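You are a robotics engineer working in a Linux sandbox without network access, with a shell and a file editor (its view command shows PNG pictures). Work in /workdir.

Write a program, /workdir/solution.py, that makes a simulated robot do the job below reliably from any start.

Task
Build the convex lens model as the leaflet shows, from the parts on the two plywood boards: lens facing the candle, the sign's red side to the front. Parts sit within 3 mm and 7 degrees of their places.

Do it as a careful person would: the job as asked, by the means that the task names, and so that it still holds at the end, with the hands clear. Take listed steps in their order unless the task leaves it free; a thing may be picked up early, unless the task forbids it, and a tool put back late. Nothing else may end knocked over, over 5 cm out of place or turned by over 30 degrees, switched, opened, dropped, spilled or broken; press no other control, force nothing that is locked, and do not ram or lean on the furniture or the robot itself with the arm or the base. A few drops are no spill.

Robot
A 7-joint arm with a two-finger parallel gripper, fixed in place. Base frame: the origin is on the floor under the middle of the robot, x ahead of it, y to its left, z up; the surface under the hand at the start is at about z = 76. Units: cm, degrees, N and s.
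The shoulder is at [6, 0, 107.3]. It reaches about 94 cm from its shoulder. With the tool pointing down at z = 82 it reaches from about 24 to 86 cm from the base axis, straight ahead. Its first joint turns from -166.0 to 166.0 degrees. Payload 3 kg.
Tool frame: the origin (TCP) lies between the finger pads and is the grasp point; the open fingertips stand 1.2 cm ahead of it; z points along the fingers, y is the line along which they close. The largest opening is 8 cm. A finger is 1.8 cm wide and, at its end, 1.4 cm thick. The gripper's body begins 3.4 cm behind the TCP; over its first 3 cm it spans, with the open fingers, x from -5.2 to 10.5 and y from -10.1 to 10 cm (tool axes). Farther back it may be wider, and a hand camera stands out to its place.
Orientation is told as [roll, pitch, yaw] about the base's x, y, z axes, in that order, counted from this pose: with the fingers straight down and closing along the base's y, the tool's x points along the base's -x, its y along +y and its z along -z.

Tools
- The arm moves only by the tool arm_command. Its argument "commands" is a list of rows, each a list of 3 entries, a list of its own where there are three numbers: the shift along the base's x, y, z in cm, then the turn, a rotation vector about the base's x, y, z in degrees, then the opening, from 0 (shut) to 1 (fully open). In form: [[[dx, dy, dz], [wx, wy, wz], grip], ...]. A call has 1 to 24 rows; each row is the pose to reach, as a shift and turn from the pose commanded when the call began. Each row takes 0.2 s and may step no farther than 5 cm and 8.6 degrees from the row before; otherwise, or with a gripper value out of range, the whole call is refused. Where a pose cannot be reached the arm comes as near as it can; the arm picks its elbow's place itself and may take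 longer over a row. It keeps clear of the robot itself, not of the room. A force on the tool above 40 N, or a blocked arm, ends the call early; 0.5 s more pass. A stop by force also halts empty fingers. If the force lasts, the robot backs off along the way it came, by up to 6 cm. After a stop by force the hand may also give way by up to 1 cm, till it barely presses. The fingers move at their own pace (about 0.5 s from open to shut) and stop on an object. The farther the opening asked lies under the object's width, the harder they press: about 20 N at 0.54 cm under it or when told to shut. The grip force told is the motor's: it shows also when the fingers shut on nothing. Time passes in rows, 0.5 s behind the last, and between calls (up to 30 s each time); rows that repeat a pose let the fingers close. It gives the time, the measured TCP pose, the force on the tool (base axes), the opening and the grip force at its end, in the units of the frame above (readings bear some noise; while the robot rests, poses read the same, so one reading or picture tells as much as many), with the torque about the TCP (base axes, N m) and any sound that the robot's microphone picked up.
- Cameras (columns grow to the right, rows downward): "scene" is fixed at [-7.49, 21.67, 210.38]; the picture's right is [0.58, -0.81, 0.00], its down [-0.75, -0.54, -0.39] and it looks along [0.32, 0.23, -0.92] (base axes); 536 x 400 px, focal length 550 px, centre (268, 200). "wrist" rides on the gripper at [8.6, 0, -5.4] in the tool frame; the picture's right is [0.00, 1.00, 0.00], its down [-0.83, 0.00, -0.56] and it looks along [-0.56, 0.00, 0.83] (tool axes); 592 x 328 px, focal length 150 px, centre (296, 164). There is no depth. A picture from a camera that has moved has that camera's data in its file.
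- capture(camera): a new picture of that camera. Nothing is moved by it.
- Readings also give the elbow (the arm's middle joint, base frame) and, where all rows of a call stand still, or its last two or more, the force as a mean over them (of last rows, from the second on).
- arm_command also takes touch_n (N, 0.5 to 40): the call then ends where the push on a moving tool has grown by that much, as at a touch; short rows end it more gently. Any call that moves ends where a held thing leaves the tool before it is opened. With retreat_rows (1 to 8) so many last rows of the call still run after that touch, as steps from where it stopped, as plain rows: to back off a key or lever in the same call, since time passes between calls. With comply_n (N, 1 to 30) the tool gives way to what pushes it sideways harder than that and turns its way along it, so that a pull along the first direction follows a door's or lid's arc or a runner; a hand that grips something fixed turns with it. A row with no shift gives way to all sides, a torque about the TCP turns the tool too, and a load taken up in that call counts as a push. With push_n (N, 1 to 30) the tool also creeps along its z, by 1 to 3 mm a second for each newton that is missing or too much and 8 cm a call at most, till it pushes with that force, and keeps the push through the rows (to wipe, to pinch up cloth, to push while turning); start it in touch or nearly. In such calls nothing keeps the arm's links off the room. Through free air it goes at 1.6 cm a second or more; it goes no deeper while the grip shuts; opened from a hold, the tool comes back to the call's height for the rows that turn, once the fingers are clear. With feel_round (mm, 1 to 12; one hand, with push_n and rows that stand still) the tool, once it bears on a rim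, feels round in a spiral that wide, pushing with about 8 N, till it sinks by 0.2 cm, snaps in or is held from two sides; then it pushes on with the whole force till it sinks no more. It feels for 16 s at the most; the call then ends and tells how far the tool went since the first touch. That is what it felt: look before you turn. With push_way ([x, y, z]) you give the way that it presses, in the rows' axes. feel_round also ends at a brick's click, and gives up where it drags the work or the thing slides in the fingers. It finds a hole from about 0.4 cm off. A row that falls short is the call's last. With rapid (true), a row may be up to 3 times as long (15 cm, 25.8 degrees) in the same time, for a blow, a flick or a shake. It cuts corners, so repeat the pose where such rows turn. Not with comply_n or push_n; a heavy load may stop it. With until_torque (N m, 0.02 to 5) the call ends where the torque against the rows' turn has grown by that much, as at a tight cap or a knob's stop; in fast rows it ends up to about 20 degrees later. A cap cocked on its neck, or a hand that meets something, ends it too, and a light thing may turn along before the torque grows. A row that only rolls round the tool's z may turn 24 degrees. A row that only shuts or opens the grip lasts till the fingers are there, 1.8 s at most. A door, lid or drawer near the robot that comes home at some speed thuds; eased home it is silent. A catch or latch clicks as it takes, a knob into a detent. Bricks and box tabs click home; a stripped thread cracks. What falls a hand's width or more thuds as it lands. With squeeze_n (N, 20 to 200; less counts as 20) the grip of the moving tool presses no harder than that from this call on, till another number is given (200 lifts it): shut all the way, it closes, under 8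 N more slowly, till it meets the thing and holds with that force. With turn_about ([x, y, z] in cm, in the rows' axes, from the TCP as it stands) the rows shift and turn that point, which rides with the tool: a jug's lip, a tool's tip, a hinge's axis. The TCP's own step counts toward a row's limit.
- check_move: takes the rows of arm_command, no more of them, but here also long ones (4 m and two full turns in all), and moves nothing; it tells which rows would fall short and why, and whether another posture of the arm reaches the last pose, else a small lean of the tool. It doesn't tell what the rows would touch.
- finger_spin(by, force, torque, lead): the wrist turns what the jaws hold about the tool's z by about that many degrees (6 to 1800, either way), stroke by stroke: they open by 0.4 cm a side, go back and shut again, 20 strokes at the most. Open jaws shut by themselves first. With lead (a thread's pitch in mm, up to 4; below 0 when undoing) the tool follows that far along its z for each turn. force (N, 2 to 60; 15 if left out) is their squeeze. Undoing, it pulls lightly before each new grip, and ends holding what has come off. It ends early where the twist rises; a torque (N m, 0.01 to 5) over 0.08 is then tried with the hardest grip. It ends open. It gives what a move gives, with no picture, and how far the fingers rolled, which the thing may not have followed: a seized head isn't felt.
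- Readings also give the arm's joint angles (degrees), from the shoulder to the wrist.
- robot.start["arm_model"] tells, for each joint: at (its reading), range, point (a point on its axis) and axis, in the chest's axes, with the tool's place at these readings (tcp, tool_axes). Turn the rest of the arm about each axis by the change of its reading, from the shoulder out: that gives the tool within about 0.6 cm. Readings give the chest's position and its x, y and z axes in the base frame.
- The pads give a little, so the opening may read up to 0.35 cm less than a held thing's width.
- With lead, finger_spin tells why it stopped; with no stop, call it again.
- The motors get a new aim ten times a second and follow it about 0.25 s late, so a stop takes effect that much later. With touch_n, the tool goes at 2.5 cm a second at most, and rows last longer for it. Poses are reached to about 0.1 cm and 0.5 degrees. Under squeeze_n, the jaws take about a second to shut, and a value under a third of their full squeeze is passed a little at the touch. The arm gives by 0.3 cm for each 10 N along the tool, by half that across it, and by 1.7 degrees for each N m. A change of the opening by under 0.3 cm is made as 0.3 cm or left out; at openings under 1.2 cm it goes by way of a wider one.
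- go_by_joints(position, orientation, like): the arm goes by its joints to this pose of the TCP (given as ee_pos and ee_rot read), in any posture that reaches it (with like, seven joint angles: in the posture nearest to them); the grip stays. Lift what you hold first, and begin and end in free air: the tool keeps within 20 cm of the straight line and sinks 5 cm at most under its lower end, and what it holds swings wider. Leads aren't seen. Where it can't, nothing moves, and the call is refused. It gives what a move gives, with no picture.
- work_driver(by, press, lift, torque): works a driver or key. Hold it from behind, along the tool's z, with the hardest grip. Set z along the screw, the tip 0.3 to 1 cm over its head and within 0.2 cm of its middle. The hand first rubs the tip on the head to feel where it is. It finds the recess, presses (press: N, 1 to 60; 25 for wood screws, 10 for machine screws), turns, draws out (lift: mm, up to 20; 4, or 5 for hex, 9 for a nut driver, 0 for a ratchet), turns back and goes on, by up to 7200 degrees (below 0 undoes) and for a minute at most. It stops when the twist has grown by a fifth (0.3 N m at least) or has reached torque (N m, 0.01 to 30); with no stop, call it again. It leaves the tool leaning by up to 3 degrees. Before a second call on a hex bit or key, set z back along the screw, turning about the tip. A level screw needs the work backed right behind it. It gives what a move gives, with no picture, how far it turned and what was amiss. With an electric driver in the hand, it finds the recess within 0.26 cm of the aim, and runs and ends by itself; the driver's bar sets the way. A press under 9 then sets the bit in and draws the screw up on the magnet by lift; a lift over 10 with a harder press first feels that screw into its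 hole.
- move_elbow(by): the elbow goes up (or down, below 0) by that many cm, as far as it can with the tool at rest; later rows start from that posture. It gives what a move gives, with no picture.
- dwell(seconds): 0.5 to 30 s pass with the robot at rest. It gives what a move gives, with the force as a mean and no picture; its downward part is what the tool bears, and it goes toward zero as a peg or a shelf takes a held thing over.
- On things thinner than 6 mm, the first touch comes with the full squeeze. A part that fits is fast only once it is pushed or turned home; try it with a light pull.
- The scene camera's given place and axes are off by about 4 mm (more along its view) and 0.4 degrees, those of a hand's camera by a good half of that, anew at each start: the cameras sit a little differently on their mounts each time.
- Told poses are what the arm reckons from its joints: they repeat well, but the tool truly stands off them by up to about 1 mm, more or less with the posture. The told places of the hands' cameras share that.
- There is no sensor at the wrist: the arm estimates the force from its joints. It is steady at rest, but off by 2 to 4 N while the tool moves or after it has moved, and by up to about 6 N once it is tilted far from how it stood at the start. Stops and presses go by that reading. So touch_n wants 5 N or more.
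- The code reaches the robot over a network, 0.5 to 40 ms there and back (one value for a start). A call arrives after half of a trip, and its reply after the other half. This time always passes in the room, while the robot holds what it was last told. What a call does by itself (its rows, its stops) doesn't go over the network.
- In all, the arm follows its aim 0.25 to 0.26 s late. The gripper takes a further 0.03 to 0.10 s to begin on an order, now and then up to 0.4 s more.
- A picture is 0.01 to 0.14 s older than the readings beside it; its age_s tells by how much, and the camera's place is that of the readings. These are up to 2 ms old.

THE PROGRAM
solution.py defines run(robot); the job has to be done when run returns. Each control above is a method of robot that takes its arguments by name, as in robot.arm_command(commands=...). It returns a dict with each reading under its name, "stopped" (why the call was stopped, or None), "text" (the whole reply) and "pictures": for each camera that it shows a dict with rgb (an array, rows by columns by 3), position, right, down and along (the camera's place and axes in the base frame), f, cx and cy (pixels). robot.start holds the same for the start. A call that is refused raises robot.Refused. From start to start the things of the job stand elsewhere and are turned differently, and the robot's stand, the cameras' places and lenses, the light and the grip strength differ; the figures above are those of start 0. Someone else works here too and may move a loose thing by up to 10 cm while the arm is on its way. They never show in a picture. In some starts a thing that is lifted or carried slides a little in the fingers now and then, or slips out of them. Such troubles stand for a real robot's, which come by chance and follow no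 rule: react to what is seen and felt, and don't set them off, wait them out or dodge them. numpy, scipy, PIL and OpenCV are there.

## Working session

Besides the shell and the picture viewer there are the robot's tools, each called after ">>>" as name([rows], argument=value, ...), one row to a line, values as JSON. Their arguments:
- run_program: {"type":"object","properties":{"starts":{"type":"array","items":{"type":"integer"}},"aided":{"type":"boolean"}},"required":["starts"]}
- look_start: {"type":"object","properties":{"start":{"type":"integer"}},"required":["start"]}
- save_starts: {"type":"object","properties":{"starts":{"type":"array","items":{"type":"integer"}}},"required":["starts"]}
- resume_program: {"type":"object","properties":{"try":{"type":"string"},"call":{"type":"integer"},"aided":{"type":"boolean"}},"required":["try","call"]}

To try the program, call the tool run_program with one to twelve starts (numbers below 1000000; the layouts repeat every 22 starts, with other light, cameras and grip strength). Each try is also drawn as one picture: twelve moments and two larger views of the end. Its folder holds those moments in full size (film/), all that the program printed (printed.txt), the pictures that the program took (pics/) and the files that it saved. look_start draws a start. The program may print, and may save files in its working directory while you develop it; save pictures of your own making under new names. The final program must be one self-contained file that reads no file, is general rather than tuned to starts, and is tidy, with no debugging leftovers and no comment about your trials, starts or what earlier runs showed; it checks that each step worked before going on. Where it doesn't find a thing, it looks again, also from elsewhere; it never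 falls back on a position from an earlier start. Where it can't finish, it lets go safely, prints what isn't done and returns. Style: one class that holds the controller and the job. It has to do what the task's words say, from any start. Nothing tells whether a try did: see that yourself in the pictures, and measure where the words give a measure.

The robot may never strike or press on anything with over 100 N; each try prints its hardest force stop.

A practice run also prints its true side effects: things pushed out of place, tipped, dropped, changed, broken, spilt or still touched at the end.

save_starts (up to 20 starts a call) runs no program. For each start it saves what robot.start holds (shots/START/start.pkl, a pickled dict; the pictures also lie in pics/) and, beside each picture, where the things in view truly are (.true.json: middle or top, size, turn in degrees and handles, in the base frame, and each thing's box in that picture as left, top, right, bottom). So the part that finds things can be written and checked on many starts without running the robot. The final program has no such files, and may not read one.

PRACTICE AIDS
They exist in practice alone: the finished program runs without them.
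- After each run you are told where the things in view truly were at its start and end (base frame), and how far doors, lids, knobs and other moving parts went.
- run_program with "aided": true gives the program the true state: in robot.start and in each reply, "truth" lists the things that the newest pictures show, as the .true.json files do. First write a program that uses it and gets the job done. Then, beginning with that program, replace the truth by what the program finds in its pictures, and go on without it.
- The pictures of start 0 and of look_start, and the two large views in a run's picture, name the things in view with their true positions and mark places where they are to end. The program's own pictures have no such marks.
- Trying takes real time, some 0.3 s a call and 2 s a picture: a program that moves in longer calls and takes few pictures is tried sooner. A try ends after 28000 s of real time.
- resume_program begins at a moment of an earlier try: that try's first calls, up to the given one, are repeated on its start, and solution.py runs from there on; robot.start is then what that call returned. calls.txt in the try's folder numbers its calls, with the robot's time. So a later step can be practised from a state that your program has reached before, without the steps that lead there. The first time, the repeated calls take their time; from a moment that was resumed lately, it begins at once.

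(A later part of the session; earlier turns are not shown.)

```bash
cd /workdir; cat src/b_views.py src/c_arm.py src/d_look.py
```

```text
# Each colour's range of hue, chroma and lightness, from the logarithms of white-balanced channels
COLOUR_RANGES = np.array([[(-999, 999), (-1, .2), (-9, -.8)], [(11, 42), (.12, .45), (-1.3, 9)],
                          [(24, 55), (.2, .8), (-1.5, 9)], [(-85, -15), (.25, 9), (-9, 9)],
                          [(0, 19), (.38, 9), (-1.2, 9)], [(62, 115), (.4, 9), (-9, 9)],
                          [(-999, 999), (-1, .16), (-.75, 9)]], np.float32)
COLOUR_SOFTNESS = np.array([3, .05, .15], np.float32)
DIRECTIONS = 8
# How much it tells to find a mark of each kind where it is expected
WORTH = np.array([1, .7, .5, 1, 1, 1, .1, 1, 1, 1.6, 1.3])
SHARE = np.array([1, 1, 1, 1, 1, 1, 1, 2, 4, 1, 1])


def colour_maps(rgb):
    """For each colour, a map that runs from -1 where the picture clearly hasn't it to 1 where it has."""
    level = np.log(cv2.GaussianBlur(rgb, (0, 0), .7) + 8)
    sample = level[::3, ::3].reshape(-1, 3)
    sample = sample[sample.mean(1) >= np.median(sample.mean(1))]
    tints, cast = sample - sample.mean(1, keepdims=True), np.zeros(3, np.float32)
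    for reach in (.25, .12, .08, .05):
        near = np.linalg.norm(tints - cast, axis=1) < reach
        cast = np.median(tints[near], 0) if near.any() else cast
    level -= cast + np.median(sample.mean(1))
    red, yellow = level[..., 0] - level[..., 1], level[..., 1] - level[..., 2]
    values = np.stack([np.degrees(np.arctan2(red, yellow)), np.hypot(red, yellow), level.mean(-1)], -1)
    return np.stack([np.clip((np.minimum(values - span[:, 0], span[:, 1] - values) / COLOUR_SOFTNESS).min(-1), -1, 1)
                     for span in COLOUR_RANGES])


def edge_maps(image):
    """For each direction, a map of the distance to the nearest edge that runs that way; and the least clear slope."""
    smooth = cv2.GaussianBlur(image, (0, 0), .8)
    dx, dy = cv2.Sobel(smooth, -1, 1, 0) / 8, cv2.Sobel(smooth, -1, 0, 1) / 8
    across = np.arctan2(2 * dot(dx, dy), dot(dx, dx) - dot(dy, dy)) / 2
    slope = np.sqrt(((dx * np.cos(across)[..., None] + dy * np.sin(across)[..., None]) ** 2).mean(-1))
    least = max(3 * float(np.median(slope)), 1.6)
    edges = cv2.Canny(*((40 * slope * f(across)).astype(np.int16) for f in (np.cos, np.sin)),
                      40 * least, 60 * least, L2gradient=True) > 0
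    maps = []
    for angle in np.arange(DIRECTIONS) * np.pi / DIRECTIONS:
        fitting = edges & (np.abs(np.sin(across - angle)) > np.cos(np.radians(24)))
        maps.append(cv2.distanceTransform((~fitting).astype(np.uint8), cv2.DIST_L2, 3))
    return np.stack(maps), least


def make_view(shot, hand=None):
    """A picture, made ready for fitting. A hand camera's picture comes with boxes round the hand."""
    rgb = np.asarray(shot["rgb"], np.float32)
    image = 60 * np.log(rgb + 40)
    distances, least = edge_maps(image)
    return SimpleNamespace(told=frame(np.stack([shot["right"], shot["down"], shot["along"]], -1), shot["position"]),
                           focal=shot["f"], centre=np.array([shot["cx"], shot["cy"]], float), image=image,
                           colours=colour_maps(rgb), distances=distances, least=least, hand=hand)


def project(view, points):
    """The pixels of points that are given in the camera's frame."""
    return view.centre + view.focal * points[..., :2] / np.maximum(points[..., 2:], .1)


def depth_map(view, boxes):
    """How far ahead the nearest box is, for every second pixel. The boxes are given in the camera's frame."""
    height, width = view.image.shape[:2]
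    pixels = np.stack(np.meshgrid(np.arange(1, width + 1, 2), np.arange(1, height + 1, 2)), -1)
    rays = np.dstack([(pixels - view.centre) / view.focal, np.ones(pixels.shape[:2])]).astype(np.float32)
    depth = np.full(rays.shape[:2], 1e3, np.float32)
    for b in boxes:
        corners = carry(b, CUBE * b[3, :3])
        if corners[:, 2].max() < .5:
            continue
        part = np.s_[:, :]
        if corners[:, 2].min() > .5:
            spots = np.clip(project(view, corners) / 2, 0, width).astype(int)
            part = np.s_[spots[:, 1].min():spots[:, 1].max() + 1, spots[:, 0].min():spots[:, 0].max() + 1]
        start, ways = -b[:3, 3] @ b[:3, :3], rays[part] @ b[:3, :3] + 1e-9
        low, high = (-b[3, :3] - start) / ways, (b[3, :3] - start) / ways
        enter, leave = np.minimum(low, high).max(-1), np.maximum(low, high).min(-1)
        depth[part] = np.where((enter < leave) & (enter > 0), np.minimum(depth[part], enter), depth[part])
    return depth


def in_sight(view, depth, poses, rows):
    """The marks that a camera sees of a thing at each of these poses, which are given in the camera's frame."""
    eyes = invert(poses)[:, :3, 3]
    span = np.linalg.norm(eyes, axis=1, keepdims=True)
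    front, next_front = ((eyes @ rows[:, face].T - dot(rows[:, POINT], rows[:, face])) / span for face in (FACE, NEXT_FACE))
    flat = rows[:, KIND] > OUTLINE
    which, mark = np.nonzero(np.where(rows[:, KIND] == OUTLINE, front * next_front < 0,
                                      np.maximum(front, next_front) > np.where(flat, .15, 0)))
    axes = poses[which, :3, :3]
    points = np.einsum("nij,nj->ni", axes, rows[mark, POINT]) + poses[which, :3, 3]
    pixels = project(view, points)
    inside = (points[:, 2] > 1.5) & (pixels > 3).all(1) & (pixels < np.array(view.image.shape[1::-1]) - 3).all(1)
    cells = np.where(inside[:, None], pixels / 2, 0).astype(int)
    seen = inside & (points[:, 2] * .985 - .2 < depth[cells[:, 1], cells[:, 0]])
    points, which, mark = points[seen], which[seen], mark[seen]
    tangents = np.einsum("nij,nj->ni", axes[seen], rows[mark, TANGENT])
    along = tangents[:, :2] - points[:, :2] * tangents[:, 2:] / points[:, 2:]
    return SimpleNamespace(which=which, mark=mark, points=points, pixels=pixels[seen], along=along,
                           facing=front[which, mark])


def evidence(view, depth, poses, rows, slack):
    """How much the picture speaks for each pose, and how much it could at best."""
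    s = in_sight(view, depth, poses, rows)
    kind, (u, v) = rows[s.mark, KIND].astype(int), s.pixels.astype(int).T
    spot = kind <= WHITE
    direction = np.round(np.arctan2(s.along[:, 1], s.along[:, 0]) / np.pi * DIRECTIONS).astype(int) % DIRECTIONS
    miss = view.distances[direction, v, u] / (1.3 + slack * view.focal / s.points[:, 2])
    votes = np.where(spot, view.colours[np.minimum(kind, WHITE), v, u], np.maximum(1 - .8 * miss ** 2, -.6))
    spots, edges = (max(rows[part, SIZE].sum(), 1e-6) for part in (rows[:, KIND] <= WHITE, rows[:, KIND] > WHITE))
    weights = rows[s.mark, SIZE] * np.where(spot, 3 * s.facing / spots,
                                            2 * np.minimum(np.linalg.norm(s.along, axis=1), 1) / edges)
    worth = WORTH[kind]
    votes = np.where(spot, np.minimum(votes * np.maximum(worth, 1), worth), votes * worth)
    return np.array([np.bincount(s.which, weights * w, len(poses)) for w in (votes, worth)])


def edge_errors(view, depth, pose, rows, reach):
    """For each edge mark: how many pixels it lies off the picture's edge, and how that changes as the thing moves."""
    rows = rows[rows[:, KIND] > WHITE]
    s = in_sight(view, depth, pose[None], rows)
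    if not len(s.mark):
        return np.zeros(0), np.zeros((0, 6)), np.zeros(0)
    along = unit(s.along)
    across = along[:, ::-1] * (1, -1)
    reach = np.minimum(1.5 + reach * view.focal / s.points[:, 2], 12)
    steps = np.arange(-14, 14.1, .25)
    profile = 0
    for side in (-.8, 0, .8):
        at = (s.pixels[:, None] + steps[:, None] * across[:, None] + side * along[:, None] - .5).astype(np.float32)
        profile = profile + cv2.remap(view.image, at[..., 0], at[..., 1], cv2.INTER_CUBIC) / 3
    change, steps = (profile[:, 6:] - profile[:, :-6]) / 1.5, steps[4:-4]
    kind = rows[s.mark, KIND, None]
    slope = np.where(kind > OUTLINE, change.mean(2) * np.where(kind == BRIGHT_INSIDE, 1, -1), np.sqrt((change ** 2).mean(2)))
    before, here, after = slope[:, :-2], slope[:, 1:-1], slope[:, 2:]
    appeal = ((here >= before) & (here > after) & (here > view.least) & (np.abs(steps) < reach[:, None])) * (
        np.sqrt(np.abs(here)) * np.exp(-(steps / reach[:, None]) ** 2))
    pick = np.arange(len(appeal)), appeal.argmax(1)
    offset = steps[pick[1]] + .125 * (before[pick] - after[pick]) / (before[pick] - 2 * here[pick] + after[pick] - 1e-9)
    pull = np.column_stack([across, -dot(across, s.points[:, :2]) / s.points[:, 2]]) * view.focal / s.points[:, 2:]
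    length = rows[s.mark, SIZE] * np.linalg.norm(s.along, axis=1) * view.focal / s.points[:, 2]
    weights = (appeal[pick] > 0) * np.clip(here[pick] / (4 * view.least), 0, 1) * np.minimum(length / 4, 1)
    scale = reach / 4
    return (np.where(weights > 0, offset, 0), np.hstack([pull, np.radians(np.cross(s.points, pull))]),
            weights / (scale ** 2 + np.where(weights > 0, offset, 0) ** 2))


MOUNT_PLAY = np.array([.25, .25, .45, .3, .3, .3])
RESTING_PLAY = np.array([2, 2, .08, .15, .15, 20])
LEANING_PLAY = np.array([2, 2, .4, 15, 15, 20])
EDGE_TRUST = .15
LOOSE = ["first block", "second block", "cup", "cap"]
SUPPORTS = ["screen board", "lens board", "base"]


OVERVIEW_HEIGHT = 33.5
SURE = .3
SLOTTED_PLAY = np.array([.2, .2, .08, 1.5, 1.5, 1])
LEAST_SEEN = {"lens": -1, "screen": -.15}


HELD_PLAY = np.array([.04, .15, .03, 1, .4, 1.5])
LEVEL_PLAY = np.array([.15, .15, .04, .15, .15, 2])
PROPPED_PLAY = np.array([.15, .15, .04, 1.5, 1.5, 1.5])
BASE_PLAY = np.array([.3, .3, .12, .15, .15, .6])
MOUNTED_PLAY = np.array([.15, .15, .12, 1, 1, 2])
HOLDERS = {"screen": ["first block", "second block"], "lens": ["cup"], "candle": ["cap"]}
TIPPING = {"block": 2, "cap": 3, "cup": 0}
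REGRIP = 2.0
SQUEEZE = 20
OVERSHOOT = .2
GENTLE_GRIP = {'cup': 4.8}
NUDGES = [(0, 0)] * 2 + [(r * np.cos(a), r * np.sin(a)) for r in (.06, .12) for a in np.radians([0, 180, 90, 270, 45, 225, 135, 315])]


CUP_WIDTH = 5.4


FAINT = .22
PRESS = 8
WEDGING = 2.3
ELBOW_ROOM = 14
ATTEMPTS = 8
WELL_SEATED = {"cup": .17, "screen": .22}
INSPECTED_PLAY = np.array([.25, .25, .2, 2.5, 2.5, 3])
class LensModelBuilder:
    """The controller and the job."""

    def __init__(self, robot):
        self.robot = robot
        self.reading = robot.start
        self.aim = self.tool()
        self.opening = MAX_OPENING
        joints = np.array(robot.start["arm_model"]["point"]) + robot.start["chest position"]
        self.shoulder = joints[1]
        self.upper_arm = np.linalg.norm(joints[3] - joints[1])
        self.forearm = np.linalg.norm(joints[4] - joints[3])
        self.mount = invert(self.tool()) @ self.camera_pose(robot.start["pictures"]["wrist"])
        self.mount_error = np.eye(4)
        self.table = 76.0
        self.headroom = HEADROOM
        self.things = {}
        for name in FIXTURES + PARTS:
            kind = name if name in SHAPES else "block"
            self.things[name] = SimpleNamespace(name=name, kind=kind, shape=SHAPES[kind], pose=None,
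                                                slotted=False, seated=False, place=PLACES.get(name))
        self.base = self.things["base"]
        self.held = None
        self.in_hand = self.gripped = None
        self.random = np.random.default_rng(0)

    # ------------------------------------------------------------------ the arm and the room it moves in

    def tool(self):
        axes = Rotation.from_euler("xyz", self.reading["ee_rot"], degrees=True).as_matrix()
        return frame(axes, self.reading["ee_pos"]) @ DOWN

    def wrist(self, places, pointing):
        """With the elbow up: the wrist's place, the forearm's axis and the way from the wrist to the last joint."""
        last = places - HAND_LENGTH * pointing
        axis = unit((last - self.shoulder) * (1, 1, 0)) + .3 * Z
        for _ in range(8):
            offset = unit(axis - dot(axis, pointing)[..., None] * pointing)
            arm = last - WRIST_OFFSET * offset - self.shoulder
            reach = np.linalg.norm(arm, axis=-1)
            corner = (reach ** 2 + self.forearm ** 2 - self.upper_arm ** 2) / (2 * reach * self.forearm)
            pitch = np.arcsin(arm[..., 2] / reach) - np.arccos(np.clip(corner, -1, 1)) - np.radians(FOREARM_CRANK)
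            axis = unit(arm * (1, 1, 0)) * np.cos(pitch)[..., None] + np.sin(pitch)[..., None] * Z
        return arm + self.shoulder, axis, offset

    def posture(self, poses):
        """How the arm stands at these tool poses, and the strain of it: infinite where it shouldn't go."""
        pointing = poses[..., :3, 2]
        place, axis, offset = self.wrist(poses[..., :3, 3], pointing)
        reach = np.linalg.norm(place - self.shoulder, axis=-1)
        bend = angle_between(axis, pointing)
        twist = np.degrees(np.arctan2(dot(offset, poses[..., :3, 1]), -dot(offset, poses[..., :3, 0])))
        twist = (twist + 225) % 360 - 225
        hinge = np.cross(pointing, offset)
        roll = angle_between(hinge, np.cross(axis, Z))
        strain = (np.maximum(reach - 68.5, 0) / 2.5 + np.maximum(22 - bend, 0) / 12
                  + np.maximum(np.abs(twist + 45) - 120, 0) / 30 + np.maximum(roll - 60, 0) / 40)
        fine = (reach < 71.2) & (reach > 28) & (bend > 9) & (np.abs(twist + 45) < 148) & (roll < 100)
        return SimpleNamespace(strain=np.where(fine, strain, np.inf), twist=twist,
                               link=frame(np.stack([offset, hinge, pointing], -1), place),
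                               forearm=frame(np.stack([axis, hinge, np.cross(axis, hinge)], -1), place))

    @staticmethod
    def hand_boxes(opening):
        """The fingers' boxes, then the hand's, in the tool's frame."""
        boxes = np.tile(np.concatenate([FINGERS, HAND]), np.shape(opening) + (1, 1, 1))
        boxes[..., :len(FINGERS), 1, 3] += np.sign(FINGERS[:, 1, 3]) * np.asarray(opening)[..., None] / 2
        return boxes

    def obstacles(self, without=()):
        """Boxes round all that is known to stand on the table, and the table."""
        boxes = [box((-200, 200), (-200, 200), (self.table - 20, self.table + self.headroom))[None]]
        for thing in self.things.values():
            if thing.pose is not None and thing is not self.held and all(thing is not t for t in without):
                boxes.append(carry_boxes(thing.pose, thing.shape.boxes))
        return np.concatenate(boxes)

    def clearance(self, poses, opening, obstacles, limit=2.0):
        """The least gap between the obstacles and the fingers, hand and wrist, less each one's margin."""
        arm = self.posture(poses)
        hand = self.hand_boxes(opening)
        boxes = np.concatenate([carry_boxes(poses, hand), carry_boxes(arm.link, WRIST),
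                                carry_boxes(arm.forearm, FOREARM)], -3)
        margins = np.where(np.arange(boxes.shape[-3]) < len(FINGERS), FINGER_MARGIN, BODY_MARGIN)
        return np.minimum((box_gaps(boxes, obstacles, limit + BODY_MARGIN) - margins).min(-1), limit)

    @staticmethod
    def line(a, b, step=1.0, degrees=4.0):
        """Poses from a (left out) to b, the TCP going straight."""
        way, vector = b[:3, 3] - a[:3, 3], turn_between(a, b)
        count = int(max(np.linalg.norm(way) / step, np.linalg.norm(vector) / degrees)) + 1
        s = np.arange(1, count + 1) / count
        return frame(turn(vector, s)[:, :3, :3] @ a[:3, :3], a[:3, 3] + s[:, None] * way)

    def sweep(self, a, b):
        """Poses from a (left out) to b, going round the shoulder, with the last joint turning evenly."""
        ends = np.stack([a, b])
        arms = ends[:, :3, 3] - self.shoulder
        bearings = np.degrees(np.arctan2(arms[:, 1], arms[:, 0]))
        local = turn(Z, -bearings) @ shift(-self.shoulder) @ ends
        twists = self.posture(ends).twist
        count = int(max(np.linalg.norm(arms[1] - arms[0]) / 1.2, np.ptp(twists) / 3.5, np.ptp(bearings) / 2,
                        angle_between(a[:3, 2], b[:3, 2]) / 3.5)) + 1
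        s = np.arange(1, count + 1) / count
        mixed = (shift(self.shoulder) @ turn(Z, np.interp(s, (0, 1), bearings))
                 @ (local[0] + s[:, None, None] * (local[1] - local[0])))
        places, pointing = mixed[:, :3, 3], unit(mixed[:, :3, 2])
        offset = self.wrist(places, pointing)[2]
        axes = np.stack([-offset, np.cross(offset, pointing), pointing], -1)
        return frame(axes, places) @ turn(Z, np.interp(s, (0, 1), twists))

    def route(self, start, goal):
        """A clear way between two tool poses: direct, else over the top, drawn in toward the robot if need be."""
        obstacles = self.obstacles()

        def room(poses):
            gaps = self.clearance(poses, self.opening, obstacles)
            if self.held is not None:
                load = carry_boxes(poses @ self.in_hand, self.held.shape.boxes)
                gaps = np.minimum(gaps, box_gaps(load, obstacles, 2.0).min(-1))
            return gaps

        def raised(pose, height, inward, upright):
            back = unit((self.shoulder - pose[:3, 3]) * (1, 1, 0))
            lean = np.cross(pose[:3, 2], -Z)
            axes = turn(unit(lean), upright * angle_between(pose[:3, 2], -Z)) @ pose
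            return frame(axes[:3, :3], pose[:3, 3] + inward * back + max(height - pose[2, 3], 0) * Z)

        ends = np.stack([start, goal])
        at_ends, best = room(ends), (-np.inf, None)
        top = ends[:, 2, 3].max()
        heights = [top, top + 3] + [h for h in self.table + np.array([13, 18, 24, 32]) if h > top + 4]
        for way in [None] + sorted(product(heights, (0, 4, 9, 18), (0, 1)), key=lambda w: w[0] + w[1] + 6 * w[2]):
            if way is None:
                path = self.sweep(start, goal)
            else:
                a, b = raised(start, *way), raised(goal, *way)
                path = np.concatenate([self.line(start, a), self.sweep(a, b), self.line(b, goal)])
            gone = (np.linalg.norm(path[:, None, :3, 3] - ends[:, :3, 3], axis=-1)
                    + .15 * np.linalg.norm([turn_between(end, path) for end in ends], axis=-1).T)
            if np.isinf(self.posture(path).strain[gone[:, 0] > 4]).any():
                continue
            spare = (room(path) - np.minimum((at_ends - .1 + .15 * gone).min(1), 1.2)).min()
            if spare >= 0:
                return path
            best = max(best, (spare, path), key=lambda b: b[0])
        return best[1] if best[0] > -.5 else None

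    def command(self, path, hold=0, **options):
        """Sends poses to the arm, in as many calls as it takes. Tells why it stopped early, if it did."""
        path = np.concatenate([path] + [path[-1:]] * hold)
        for first in range(0, len(path), 24):
            poses = path[first:first + 24]
            grip = min((GENTLE_GRIP.get(self.held.kind, 0) if self.held else self.opening) / MAX_OPENING, 1.0)
            rows = [[way.tolist(), vector.tolist(), grip]
                    for way, vector in zip(poses[:, :3, 3] - self.aim[:3, 3], turn_between(self.aim, poses))]
            self.reading = self.robot.arm_command(commands=rows, **options)
            trouble = self.reading["stopped"] or ("out of reach" if "out of reach" in self.reading["text"] else None)
            self.aim = self.tool() if trouble else poses[-1]
            if trouble:
                return trouble
        return None

    def follow(self, path):
        """Moves through free air along a finely sampled path."""
        rows, last = [], self.aim
        for here, beyond in zip(path, path[1:]):
            if (np.linalg.norm(beyond[:3, 3] - last[:3, 3]) > 3.5 or np.linalg.norm(turn_between(last, beyond)) > 8
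                    or angle_between(here[:3, 3] - last[:3, 3], beyond[:3, 3] - here[:3, 3]) > 30):
                rows.extend(self.line(last, here, 4.5, 8.3))
                last = here
        rows.extend(self.line(last, path[-1], 4.5, 8.3))
        trouble = self.command(np.array(rows), hold=3)
        if trouble:
            raise RuntimeError(f"the arm stopped on its way: {trouble}")
        # The arm's own aim isn't told; the readings scatter round it.
        now = self.tool()
        self.aim = frame((turn(turn_between(self.aim, now), .2) @ self.aim)[:3, :3],
                         .8 * self.aim[:3, 3] + .2 * now[:3, 3])

    def travel(self, goal):
        path = self.route(self.aim, goal)
        if path is None:
            raise RuntimeError("no clear way was found")
        self.follow(path)
        if abs(self.reading["joint angles"][2]) > 22:
            self.reading = self.robot.move_elbow(by=12)

    @staticmethod
    def camera_pose(shot):
        return frame(np.stack([shot["right"], shot["down"], shot["along"]], -1), shot["position"])

    # ------------------------------------------------------------------ looking

    def viewpoint(self, target, distance, wanted=None, avoid=(), subject=None):
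        """A clear, reachable tool pose that shows the target, from the wanted side or from none seen before."""
        out = unit((target - self.shoulder) * (1, 1, 0))
        turns = chain(turn(np.cross(out, Z), [0, 15, 30]), turn(Z, np.arange(0, 360, 15.)),
                      turn(Y, [-20, 0, 15, 30]), DOWN)
        spots = np.array(list(product((-.55, 0, .55), (-.55, -.25, 0), (1,))))
        poses = np.repeat(turns, len(spots), 0)
        spots = np.tile(spots, (len(turns), 1))
        sides = -unit((poses[:, :3, :3] @ self.mount[:3, :3] @ spots[..., None])[..., 0])
        poses[:, :3, 3] = target + distance * sides - poses[:, :3, :3] @ self.mount[:3, 3]
        arm = self.posture(poses)
        cost = (arm.strain + .4 * np.abs(spots[:, 0]) + .4 * np.abs(spots[:, 1] + .25)
                + angle_between(poses[:, :3, 2], -Z) / 60 + np.abs(arm.twist - self.posture(self.aim).twist) / 300)
        if wanted is not None:
            cost += angle_between(sides, wanted) / 15
        else:
            cost += np.abs(angle_between(sides, Z) - 33) / 20
        for side in avoid:
            cost += np.maximum(55 - angle_between(sides, side), 0) / 15
        order = np.argsort(cost)[:min(np.isfinite(cost).sum(), 900)]
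        order = order[self.clearance(poses[order], self.opening, self.obstacles()) > 1.0]
        around = target + np.array([(0, 0, 0), (1, 0, 0), (-1, 0, 0), (0, 1, 0), (0, -1, 0)])
        eyes = (target + distance * sides[order])[:, None]
        screened = hidden(eyes, around + 0 * eyes, self.obstacles([subject])[1:], 1.0).mean(-1)
        for i in order[np.argsort(cost[order] + 5 * screened)[:12]]:
            if self.route(self.aim, poses[i]) is not None:
                return poses[i]
        return None

    def view(self, shot):
        return make_view(shot, carry_boxes(self.tool(), self.hand_boxes(self.reading["width"])[:8]))

    def look(self):
        return self.view(self.robot.capture(camera="wrist")["pictures"]["wrist"])

    def look_at(self, target, distance, wanted=None, earlier=(), subject=None):
        """Takes a picture of a place: from the wanted side, else from another side than the earlier ones."""
        avoid = [view.told[:3, 3] - target for view in earlier]
        for farther in (1, 1.25, 1.6, 2.2):
            pose = self.viewpoint(target, distance * farther, wanted, avoid, subject)
            if pose is not None:
                self.travel(pose)
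                break
        return self.look()

    def look_down(self, place, bearing):
        """Takes a picture from high above a place, or as near to that as the arm gets."""
        for share in (1, .85, .7, .55):
            spot = self.shoulder + share * (place - self.shoulder)
            pose = shift(spot[0], spot[1], self.table + OVERVIEW_HEIGHT) @ turn(Z, bearing) @ DOWN
            if np.isfinite(self.posture(pose).strain):
                self.travel(pose)
                break
        return self.look()
```

```bash
cd /workdir; cat src/e_find.py src/f_survey.py
```

```text
    # ------------------------------------------------------------------ finding things in pictures

    def camera(self, view):
        return view.told if view.hand is None else view.told @ self.mount_error

    def sights(self, thing, views):
        """Each view with a map of how far its camera sees, past the hand and all known things but this one."""
        others, pairs = self.obstacles([thing])[1:], []
        if self.held and self.held is not thing:
            others = np.concatenate([others, carry_boxes(self.tool() @ self.in_hand, self.held.shape.boxes)])
        for view in views:
            boxes = others if view.hand is None else np.concatenate([others, view.hand])
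            pairs.append((view, depth_map(view, carry_boxes(invert(self.camera(view)), boxes))))
        return pairs

    def score(self, rows, poses, sights, slack):
        """The pictures' evidence for each pose, and the most that they could give."""
        return np.hstack([sum(evidence(view, depth, invert(self.camera(view)) @ poses[first:first + 4000], rows, slack)
                              for view, depth in sights) for first in range(0, len(poses), 4000)])

    def fit(self, rows, pose, sights, play, axes=np.eye(3), reach=.4, calibrate=False):
        """Brings a thing's edges onto those in the pictures. Play: how far it may shift and turn, along these axes."""
        anchor = pose
        axes = np.kron(np.eye(2), axes)
        stiffness = np.zeros((12, 12))
        stiffness[:6, :6] = axes @ np.diag(np.power(play, -2.0)) @ axes.T
        stiffness[6:, 6:] = np.diag(np.power(MOUNT_PLAY if calibrate else np.full(6, 1e-5), -2.0))
        for factor in (1, 1, .6, .35, .2, .1, .05, 0):
            strayed = np.concatenate([pose[:3, 3] - anchor[:3, 3], turn_between(anchor, pose),
                                      self.mount_error[:3, 3], turn_between(np.eye(4), self.mount_error)])
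            strayed[6:] *= calibrate
            matrix, vector = stiffness.copy(), -stiffness @ strayed
            for view, depth in sights:
                camera = self.camera(view)
                local = invert(camera) @ pose
                offsets, pulls, weights = edge_errors(view, depth, local, rows, reach * factor)
                twists = pulls[:, 3:] - np.radians(np.cross(local[:3, 3], pulls[:, :3]))
                slopes = np.hstack([pulls[:, :3] @ camera[:3, :3].T, twists @ camera[:3, :3].T, -pulls])
                matrix += EDGE_TRUST * (slopes.T * weights) @ slopes
                vector += EDGE_TRUST * (slopes.T * weights) @ offsets
            step = np.linalg.solve(matrix, vector)
            pose = frame((turn(step[3:6]) @ pose)[:3, :3], pose[:3, 3] + step[:3])
            if calibrate:
                self.mount_error = self.mount_error @ shift(step[6:9]) @ turn(step[9:])
        return pose

    def floor(self, points):
        """The height of the table, board or base under each point."""
        heights = np.full(points.shape[:-1], self.table)
        for name in SUPPORTS:
            support = self.things[name]
            if support.pose is not None:
                local = (points - support.pose[:3, 3]) @ support.pose[:3, :2]
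                heights[(np.abs(local) < support.shape.boxes[0, 3, :2]).all(-1)] = support.pose[2, 3]
        return heights

    def rest(self, thing, poses):
        """The poses, raised or lowered till the thing's lowest part is on what lies under it."""
        corners = carry(poses, thing.shape.corners)
        lowest = corners[..., 2].min(-1)
        low = (corners[..., 2] < lowest[..., None] + .1)[..., None]
        floor = self.floor((corners * low).sum(-2) / low.sum(-2)) if thing.name in PARTS else self.table
        return shift(0, 0, floor - lowest) @ poses

    def overlap(self, thing, poses):
        """How deep the thing would stand in other things at each pose."""
        return -box_gaps(carry_boxes(poses, thing.shape.boxes[:1]), self.obstacles([thing])[1:], 0.0).min(-1)

    @staticmethod
    def distinct(shape, poses, scores, count, least=.55):
        """Which of the best poses differ from all better ones."""
        order = np.argsort(-scores)[:4000]
        arrows = shape.twins[:, :3, :3] @ (.55, 0, .83)
        axes = poses[order, :3, :3]
        spread = axes @ (arrows.T @ arrows / len(arrows)) @ axes.transpose(0, 2, 1)
        traits = np.hstack([poses[order, :3, 3] / shape.size ** .6, axes @ arrows.mean(0), 2 * spread.reshape(-1, 9)])
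        kept = []
        while len(order) and len(kept) < count:
            kept.append(order[0])
            apart = np.linalg.norm(traits - traits[0], axis=1) > least
            order, traits = order[apart], traits[apart]
        return np.array(kept)

    def climb(self, thing, rows, poses, leaning, sights, spreads):
        """Lets each pose climb to a better one near it."""
        for spread in spreads:
            steps = spread * self.random.normal(size=(len(poses), 24, 5))
            steps[:, 0] = 0
            steps[~leaning, :, 2:4] = 0
            axes = turn(steps[..., 2:] * 90 / thing.shape.size)[..., :3, :3] @ poses[:, None, :3, :3]
            tries = self.rest(thing, frame(axes, poses[:, None, :3, 3] + steps[..., :3] * (1, 1, 0)))
            scores = self.score(rows, tries.reshape(-1, 4, 4), sights, spread * .7)[0].reshape(len(poses), -1)
            scores -= 2 * np.maximum(self.overlap(thing, tries) - .3, 0)
            poses = tries[np.arange(len(poses)), scores.argmax(1)]
        return poses, scores.max(1)

    def thinned(self, rows, count):
        """Some of the marks of each kind, standing for them all."""
        kept = []
        for kind in np.unique(rows[:, KIND]):
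            alike = self.random.permutation(rows[rows[:, KIND] == kind])
            kept.append(alike[:int(count * SHARE[int(kind)])].copy())
            kept[-1][:, SIZE] *= len(alike) / len(kept[-1])
        return np.vstack(kept)

    def guesses(self, thing, sights, rows, middle, radius, step):
        """The best distinct poses from a grid round a place: flat ones, and ones that lean off an edge."""
        shape = thing.shape
        line = step * np.arange(-(radius // step), radius // step + 1)
        places = np.array([(x, y, 0) for x in line for y in line if np.hypot(x, y) < radius + step / 2]) + middle
        turns = chain(turn(Z, np.arange(0, 360, 15.)), shape.stances)
        turns = turns[self.distinct(shape, turns, np.zeros(len(turns)), len(turns), .3)]
        groups = [chain(shift(places), turns)]
        around = rims((shape.size / 2, 0))
        downhill = -self.floor(places[:, None] + around) @ around
        edge = np.linalg.norm(downhill, axis=1) > .1
        if thing.name in LOOSE and edge.any():
            leans = shift(places[edge])[:, None] @ turn(np.cross(Z, unit(downhill[edge]))[:, None], [22, 45, 68])
            groups.append(chain(leans, turns))
        for i, poses in enumerate(groups):
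            poses = self.rest(thing, poses)
            poses = poses[np.argsort(-self.score(self.thinned(rows, 20), poses, sights, .7 * step)[0])[:4000]]
            poses = poses[self.overlap(thing, poses) < step][:2000]
            groups[i] = poses[self.distinct(shape, poses, self.score(rows, poses, sights, .5 * step)[0], 30)] if len(poses) else poses
        return np.concatenate(groups), np.arange(sum(map(len, groups))) >= len(groups[0])

    def search(self, thing, sights, middle, radius):
        """The likeliest poses of a thing that rests within a radius of a place, best first, with their evidence."""
        shape, step = thing.shape, .42 * thing.shape.size ** .6
        rows = self.thinned(shape.marks, 70)
        poses, leaning = self.guesses(thing, sights, rows, middle, radius, step)
        if not len(poses):
            return []
        poses, scores = self.climb(thing, rows, poses, leaning, sights, step * np.array([.5, .3]))
        more, more_leaning = self.guesses(thing, sights, rows, poses[scores.argmax(), :3, 3], 1.1 * step, step / 2)
        poses, leaning = np.concatenate([poses, more]), np.concatenate([leaning, more_leaning])
        poses, scores = self.climb(thing, rows, poses, leaning, sights, step * np.array([.35, .25, .15, .1]))
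        found = []
        for group in (np.flatnonzero(~leaning), np.flatnonzero(leaning)):
            for i in group[self.distinct(shape, poses[group], scores[group], 5)] if len(group) else []:
                pose = self.fit(shape.marks, poses[i], sights, LEANING_PLAY if leaning[i] else RESTING_PLAY)
                if not leaning[i] or self.lean(shape, pose) > 10:
                    got, most = self.score(shape.marks, pose[None], sights, .03)[:, 0]
                    found.append(SimpleNamespace(pose=pose, got=got - .05 * most * leaning[i], most=most))
        if not found:
            return []
        order = self.distinct(shape, np.array([f.pose for f in found]), np.array([f.got for f in found]), 6)
        return [found[i] for i in order]

    @staticmethod
    def lean(shape, pose):
        """By how many degrees a pose is off the nearest way in which the thing can rest on the level."""
        return angle_between(chain(shape.stances, shape.twins)[:, 2, :3], pose[2, :3]).min()

    # ------------------------------------------------------------------ learning where everything is

    def agreement(self, thing, pose, sights):
        """From about -1 to 1: how well the pictures bear out a pose. Too little in view counts as no evidence."""
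        got, most = self.score(thing.shape.marks, pose[None], sights, .05)[:, 0]
        return got / max(most, .25)

    def locate(self, thing, views, middle, radius, least=SURE):
        """Searches pictures for a thing and notes its pose, if it is there. Gives the likeliest poses."""
        found = self.search(thing, self.sights(thing, views), middle, radius)
        if not found or found[0].got < least * max(found[0].most, .25):
            return []
        self.move(thing, found[0].pose)
        return found

    def find_base(self):
        here = self.tool()[:3, 3]
        pictures = self.robot.start["pictures"]
        for view in (self.view(pictures["wrist"]), make_view(pictures["scene"])):
            if self.locate(self.base, [view], here, 50, .45):
                return
        bearing = np.degrees(np.arctan2(here[1], here[0]))
        for aside in bearing + np.array([0, -40, 40, -80, 80]):
            place = turn(Z, aside)[:3, 0] * 55
            if self.locate(self.base, [self.look_down(place, aside)], place, 45, .45):
                return
        raise RuntimeError("the base wasn't found")

    def survey(self):
        """Finds the base, the boards and the leaflet from above, checks the hand camera, and finds the parts."""
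        self.find_base()
        middle = self.base.pose[:3, 3]
        facing = self.base.pose @ turn(Z, 0 if self.base.pose[:3, 1] @ (middle - self.shoulder) > 0 else 180)
        above = [self.look_down(place, heading(facing) + 90) for place in carry(facing, [(-18, -8, 0), (18, -8, 0)])]
        if not self.locate(self.base, above, middle, 8):
            raise RuntimeError("the base wasn't found again")
        for name in FIXTURES[1:]:
            views = list(above)
            for place in carry(facing, [(0, 0, 0), (-38, -5, 0), (38, -5, 0)]):
                if self.locate(self.things[name], views[-2:], middle, 52):
                    break
                views.append(self.look_down(place, heading(facing) + 90))
        for name, (board, place) in STORED.items():
            if self.things[board].pose is None:
                raise RuntimeError(f"the {board} wasn't found")
            self.things[name].slotted, self.things[name].pose = True, self.things[board].pose @ place
        self.calibrate(facing, above)
        for name, parts in (("lens board", ["cup", "cap"]), ("screen board", ["first block", "second block"])):
            self.survey_board(self.things[name], [self.things[part] for part in parts])
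        self.headroom = 0.0

    def calibrate(self, facing, above):
        """Learns how the hand camera truly sits on its mount, from views of the base from several sides."""
        views = list(above)
        for x, side in ((-5, (0, .6, 1)), (0, (-.7, 0, 1)), (5, (0, -.6, 1)), (0, (.7, 0, 1))):
            views.append(self.look_at(carry(facing, [(x, 0, 0)])[0], 19, facing[:3, :3] @ side))
        for reach in (.8, .4):
            self.base.pose = self.fit(self.base.shape.marks, self.base.pose, self.sights(self.base, views),
                                      (2, 2, 1, .1, .1, 5), reach=reach, calibrate=True)
        if self.agreement(self.base, self.base.pose, self.sights(self.base, views)) < SURE:
            raise RuntimeError("the views of the base don't agree")
        self.table = self.base.pose[2, 3] - 2 * self.base.shape.boxes[0, 3, 2]

    def survey_board(self, board, loose):
        middle = board.pose[:3, 3]
        views = [self.look_at(middle, 25, Z)]
        views.append(self.look_at(middle, 24, earlier=views))
        self.move(board, self.rest(board, board.pose))
        if not self.measure(board, views, RESTING_PLAY, .8):
            raise RuntimeError(f"the {board.name} wasn't found again")
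        for thing in loose:
            if not self.locate(thing, views, middle, 21, FAINT):
                self.scout(thing, middle)

    def scout(self, thing, place):
        """Looks for a part from high up: round a place, then over the boards and the base."""
        headroom, self.headroom, seen = self.headroom, HEADROOM, []
        try:
            for place in [place] * 2 + [self.things[name].pose[:3, 3] for name in SUPPORTS]:
                place = np.append(place[:2], self.table + 2)
                seen.append(self.look_at(place, 25, None if seen else Z, seen))
                seen.append(self.look_at(place, 22, earlier=seen))
                if self.locate(thing, seen[-2:], place, 28, FAINT):
                    return
            raise RuntimeError(f"the {thing.name} wasn't found")
        finally:
            self.headroom = headroom

    def keep_track(self, views, but):
        """Finds anew the loose parts that the pictures don't show where they were. Tells whether there were any."""
        moved = False
        for thing in (self.things[name] for name in LOOSE):
            if thing is not but and thing is not self.held and not thing.seated:
                sights = self.sights(thing, views[-1:])
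                got, most = self.score(thing.shape.marks, thing.pose[None], sights, .15)[:, 0]
                if most > .35 and got < .1 * most:
                    noted = thing.pose
                    if not self.locate(thing, views[-1:], noted[:3, 3], 12):
                        self.scout(thing, noted[:3, 3])
                    moved |= np.linalg.norm(thing.pose[:3, 3] - noted[:3, 3]) > .7
        return moved

    def look_closely(self, thing, earlier):
        middle = carry(thing.pose, thing.shape.corners).mean(0)
        return self.look_at(middle, 9 + .6 * thing.shape.size, earlier=earlier, subject=thing)

    def find(self, thing):
        """Looks at a part from near by, until views from different sides leave no doubt about how it lies."""
        views = []
        for _ in range(8):
            views.append(self.look_closely(thing, views))
            self.keep_track(views, thing)
            if thing.slotted:
                board = self.things[STORED[thing.name][0]]
                if not self.measure(board, views, BASE_PLAY):
                    self.scout(board, board.pose[:3, 3])
                    views = []
                elif len(views) > 1 and self.measure(thing, views, SLOTTED_PLAY):
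                    return
                continue
            middle = thing.pose[:3, 3]
            found = self.locate(thing, views, middle, 2.5) if len(views) > 1 else []
            if not found or self.agreement(thing, thing.pose, self.sights(thing, views[-1:])) < SURE:
                views = views[-1:]
                if not self.locate(thing, views, middle, 12):
                    self.scout(thing, middle)
                    views = []
            elif len(found) == 1 or len(views) > 3 or found[0].got - found[1].got > .25 * found[0].got ** .5:
                return
        raise RuntimeError(f"the {thing.name} wasn't made out")

    def measure(self, thing, views, play, reach=.35):
        """Corrects the pose of a thing that should be about where it is noted. Tells whether it is there."""
        sights = self.sights(thing, views)
        pose = self.fit(thing.shape.marks, thing.pose, sights, play, reach=reach)
        if self.agreement(thing, pose, sights[-1:]) < LEAST_SEEN.get(thing.kind, SURE):
            return False
        self.move(thing, pose)
        return True

    def move(self, thing, pose):
        """Notes a new pose of a thing, and so of the parts that stand in it."""
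        for part in self.things.values():
            if (part.seated and thing is self.base) or (part.slotted and STORED[part.name][0] == thing.name):
                part.pose = pose @ invert(thing.pose) @ part.pose
        thing.pose = pose
```

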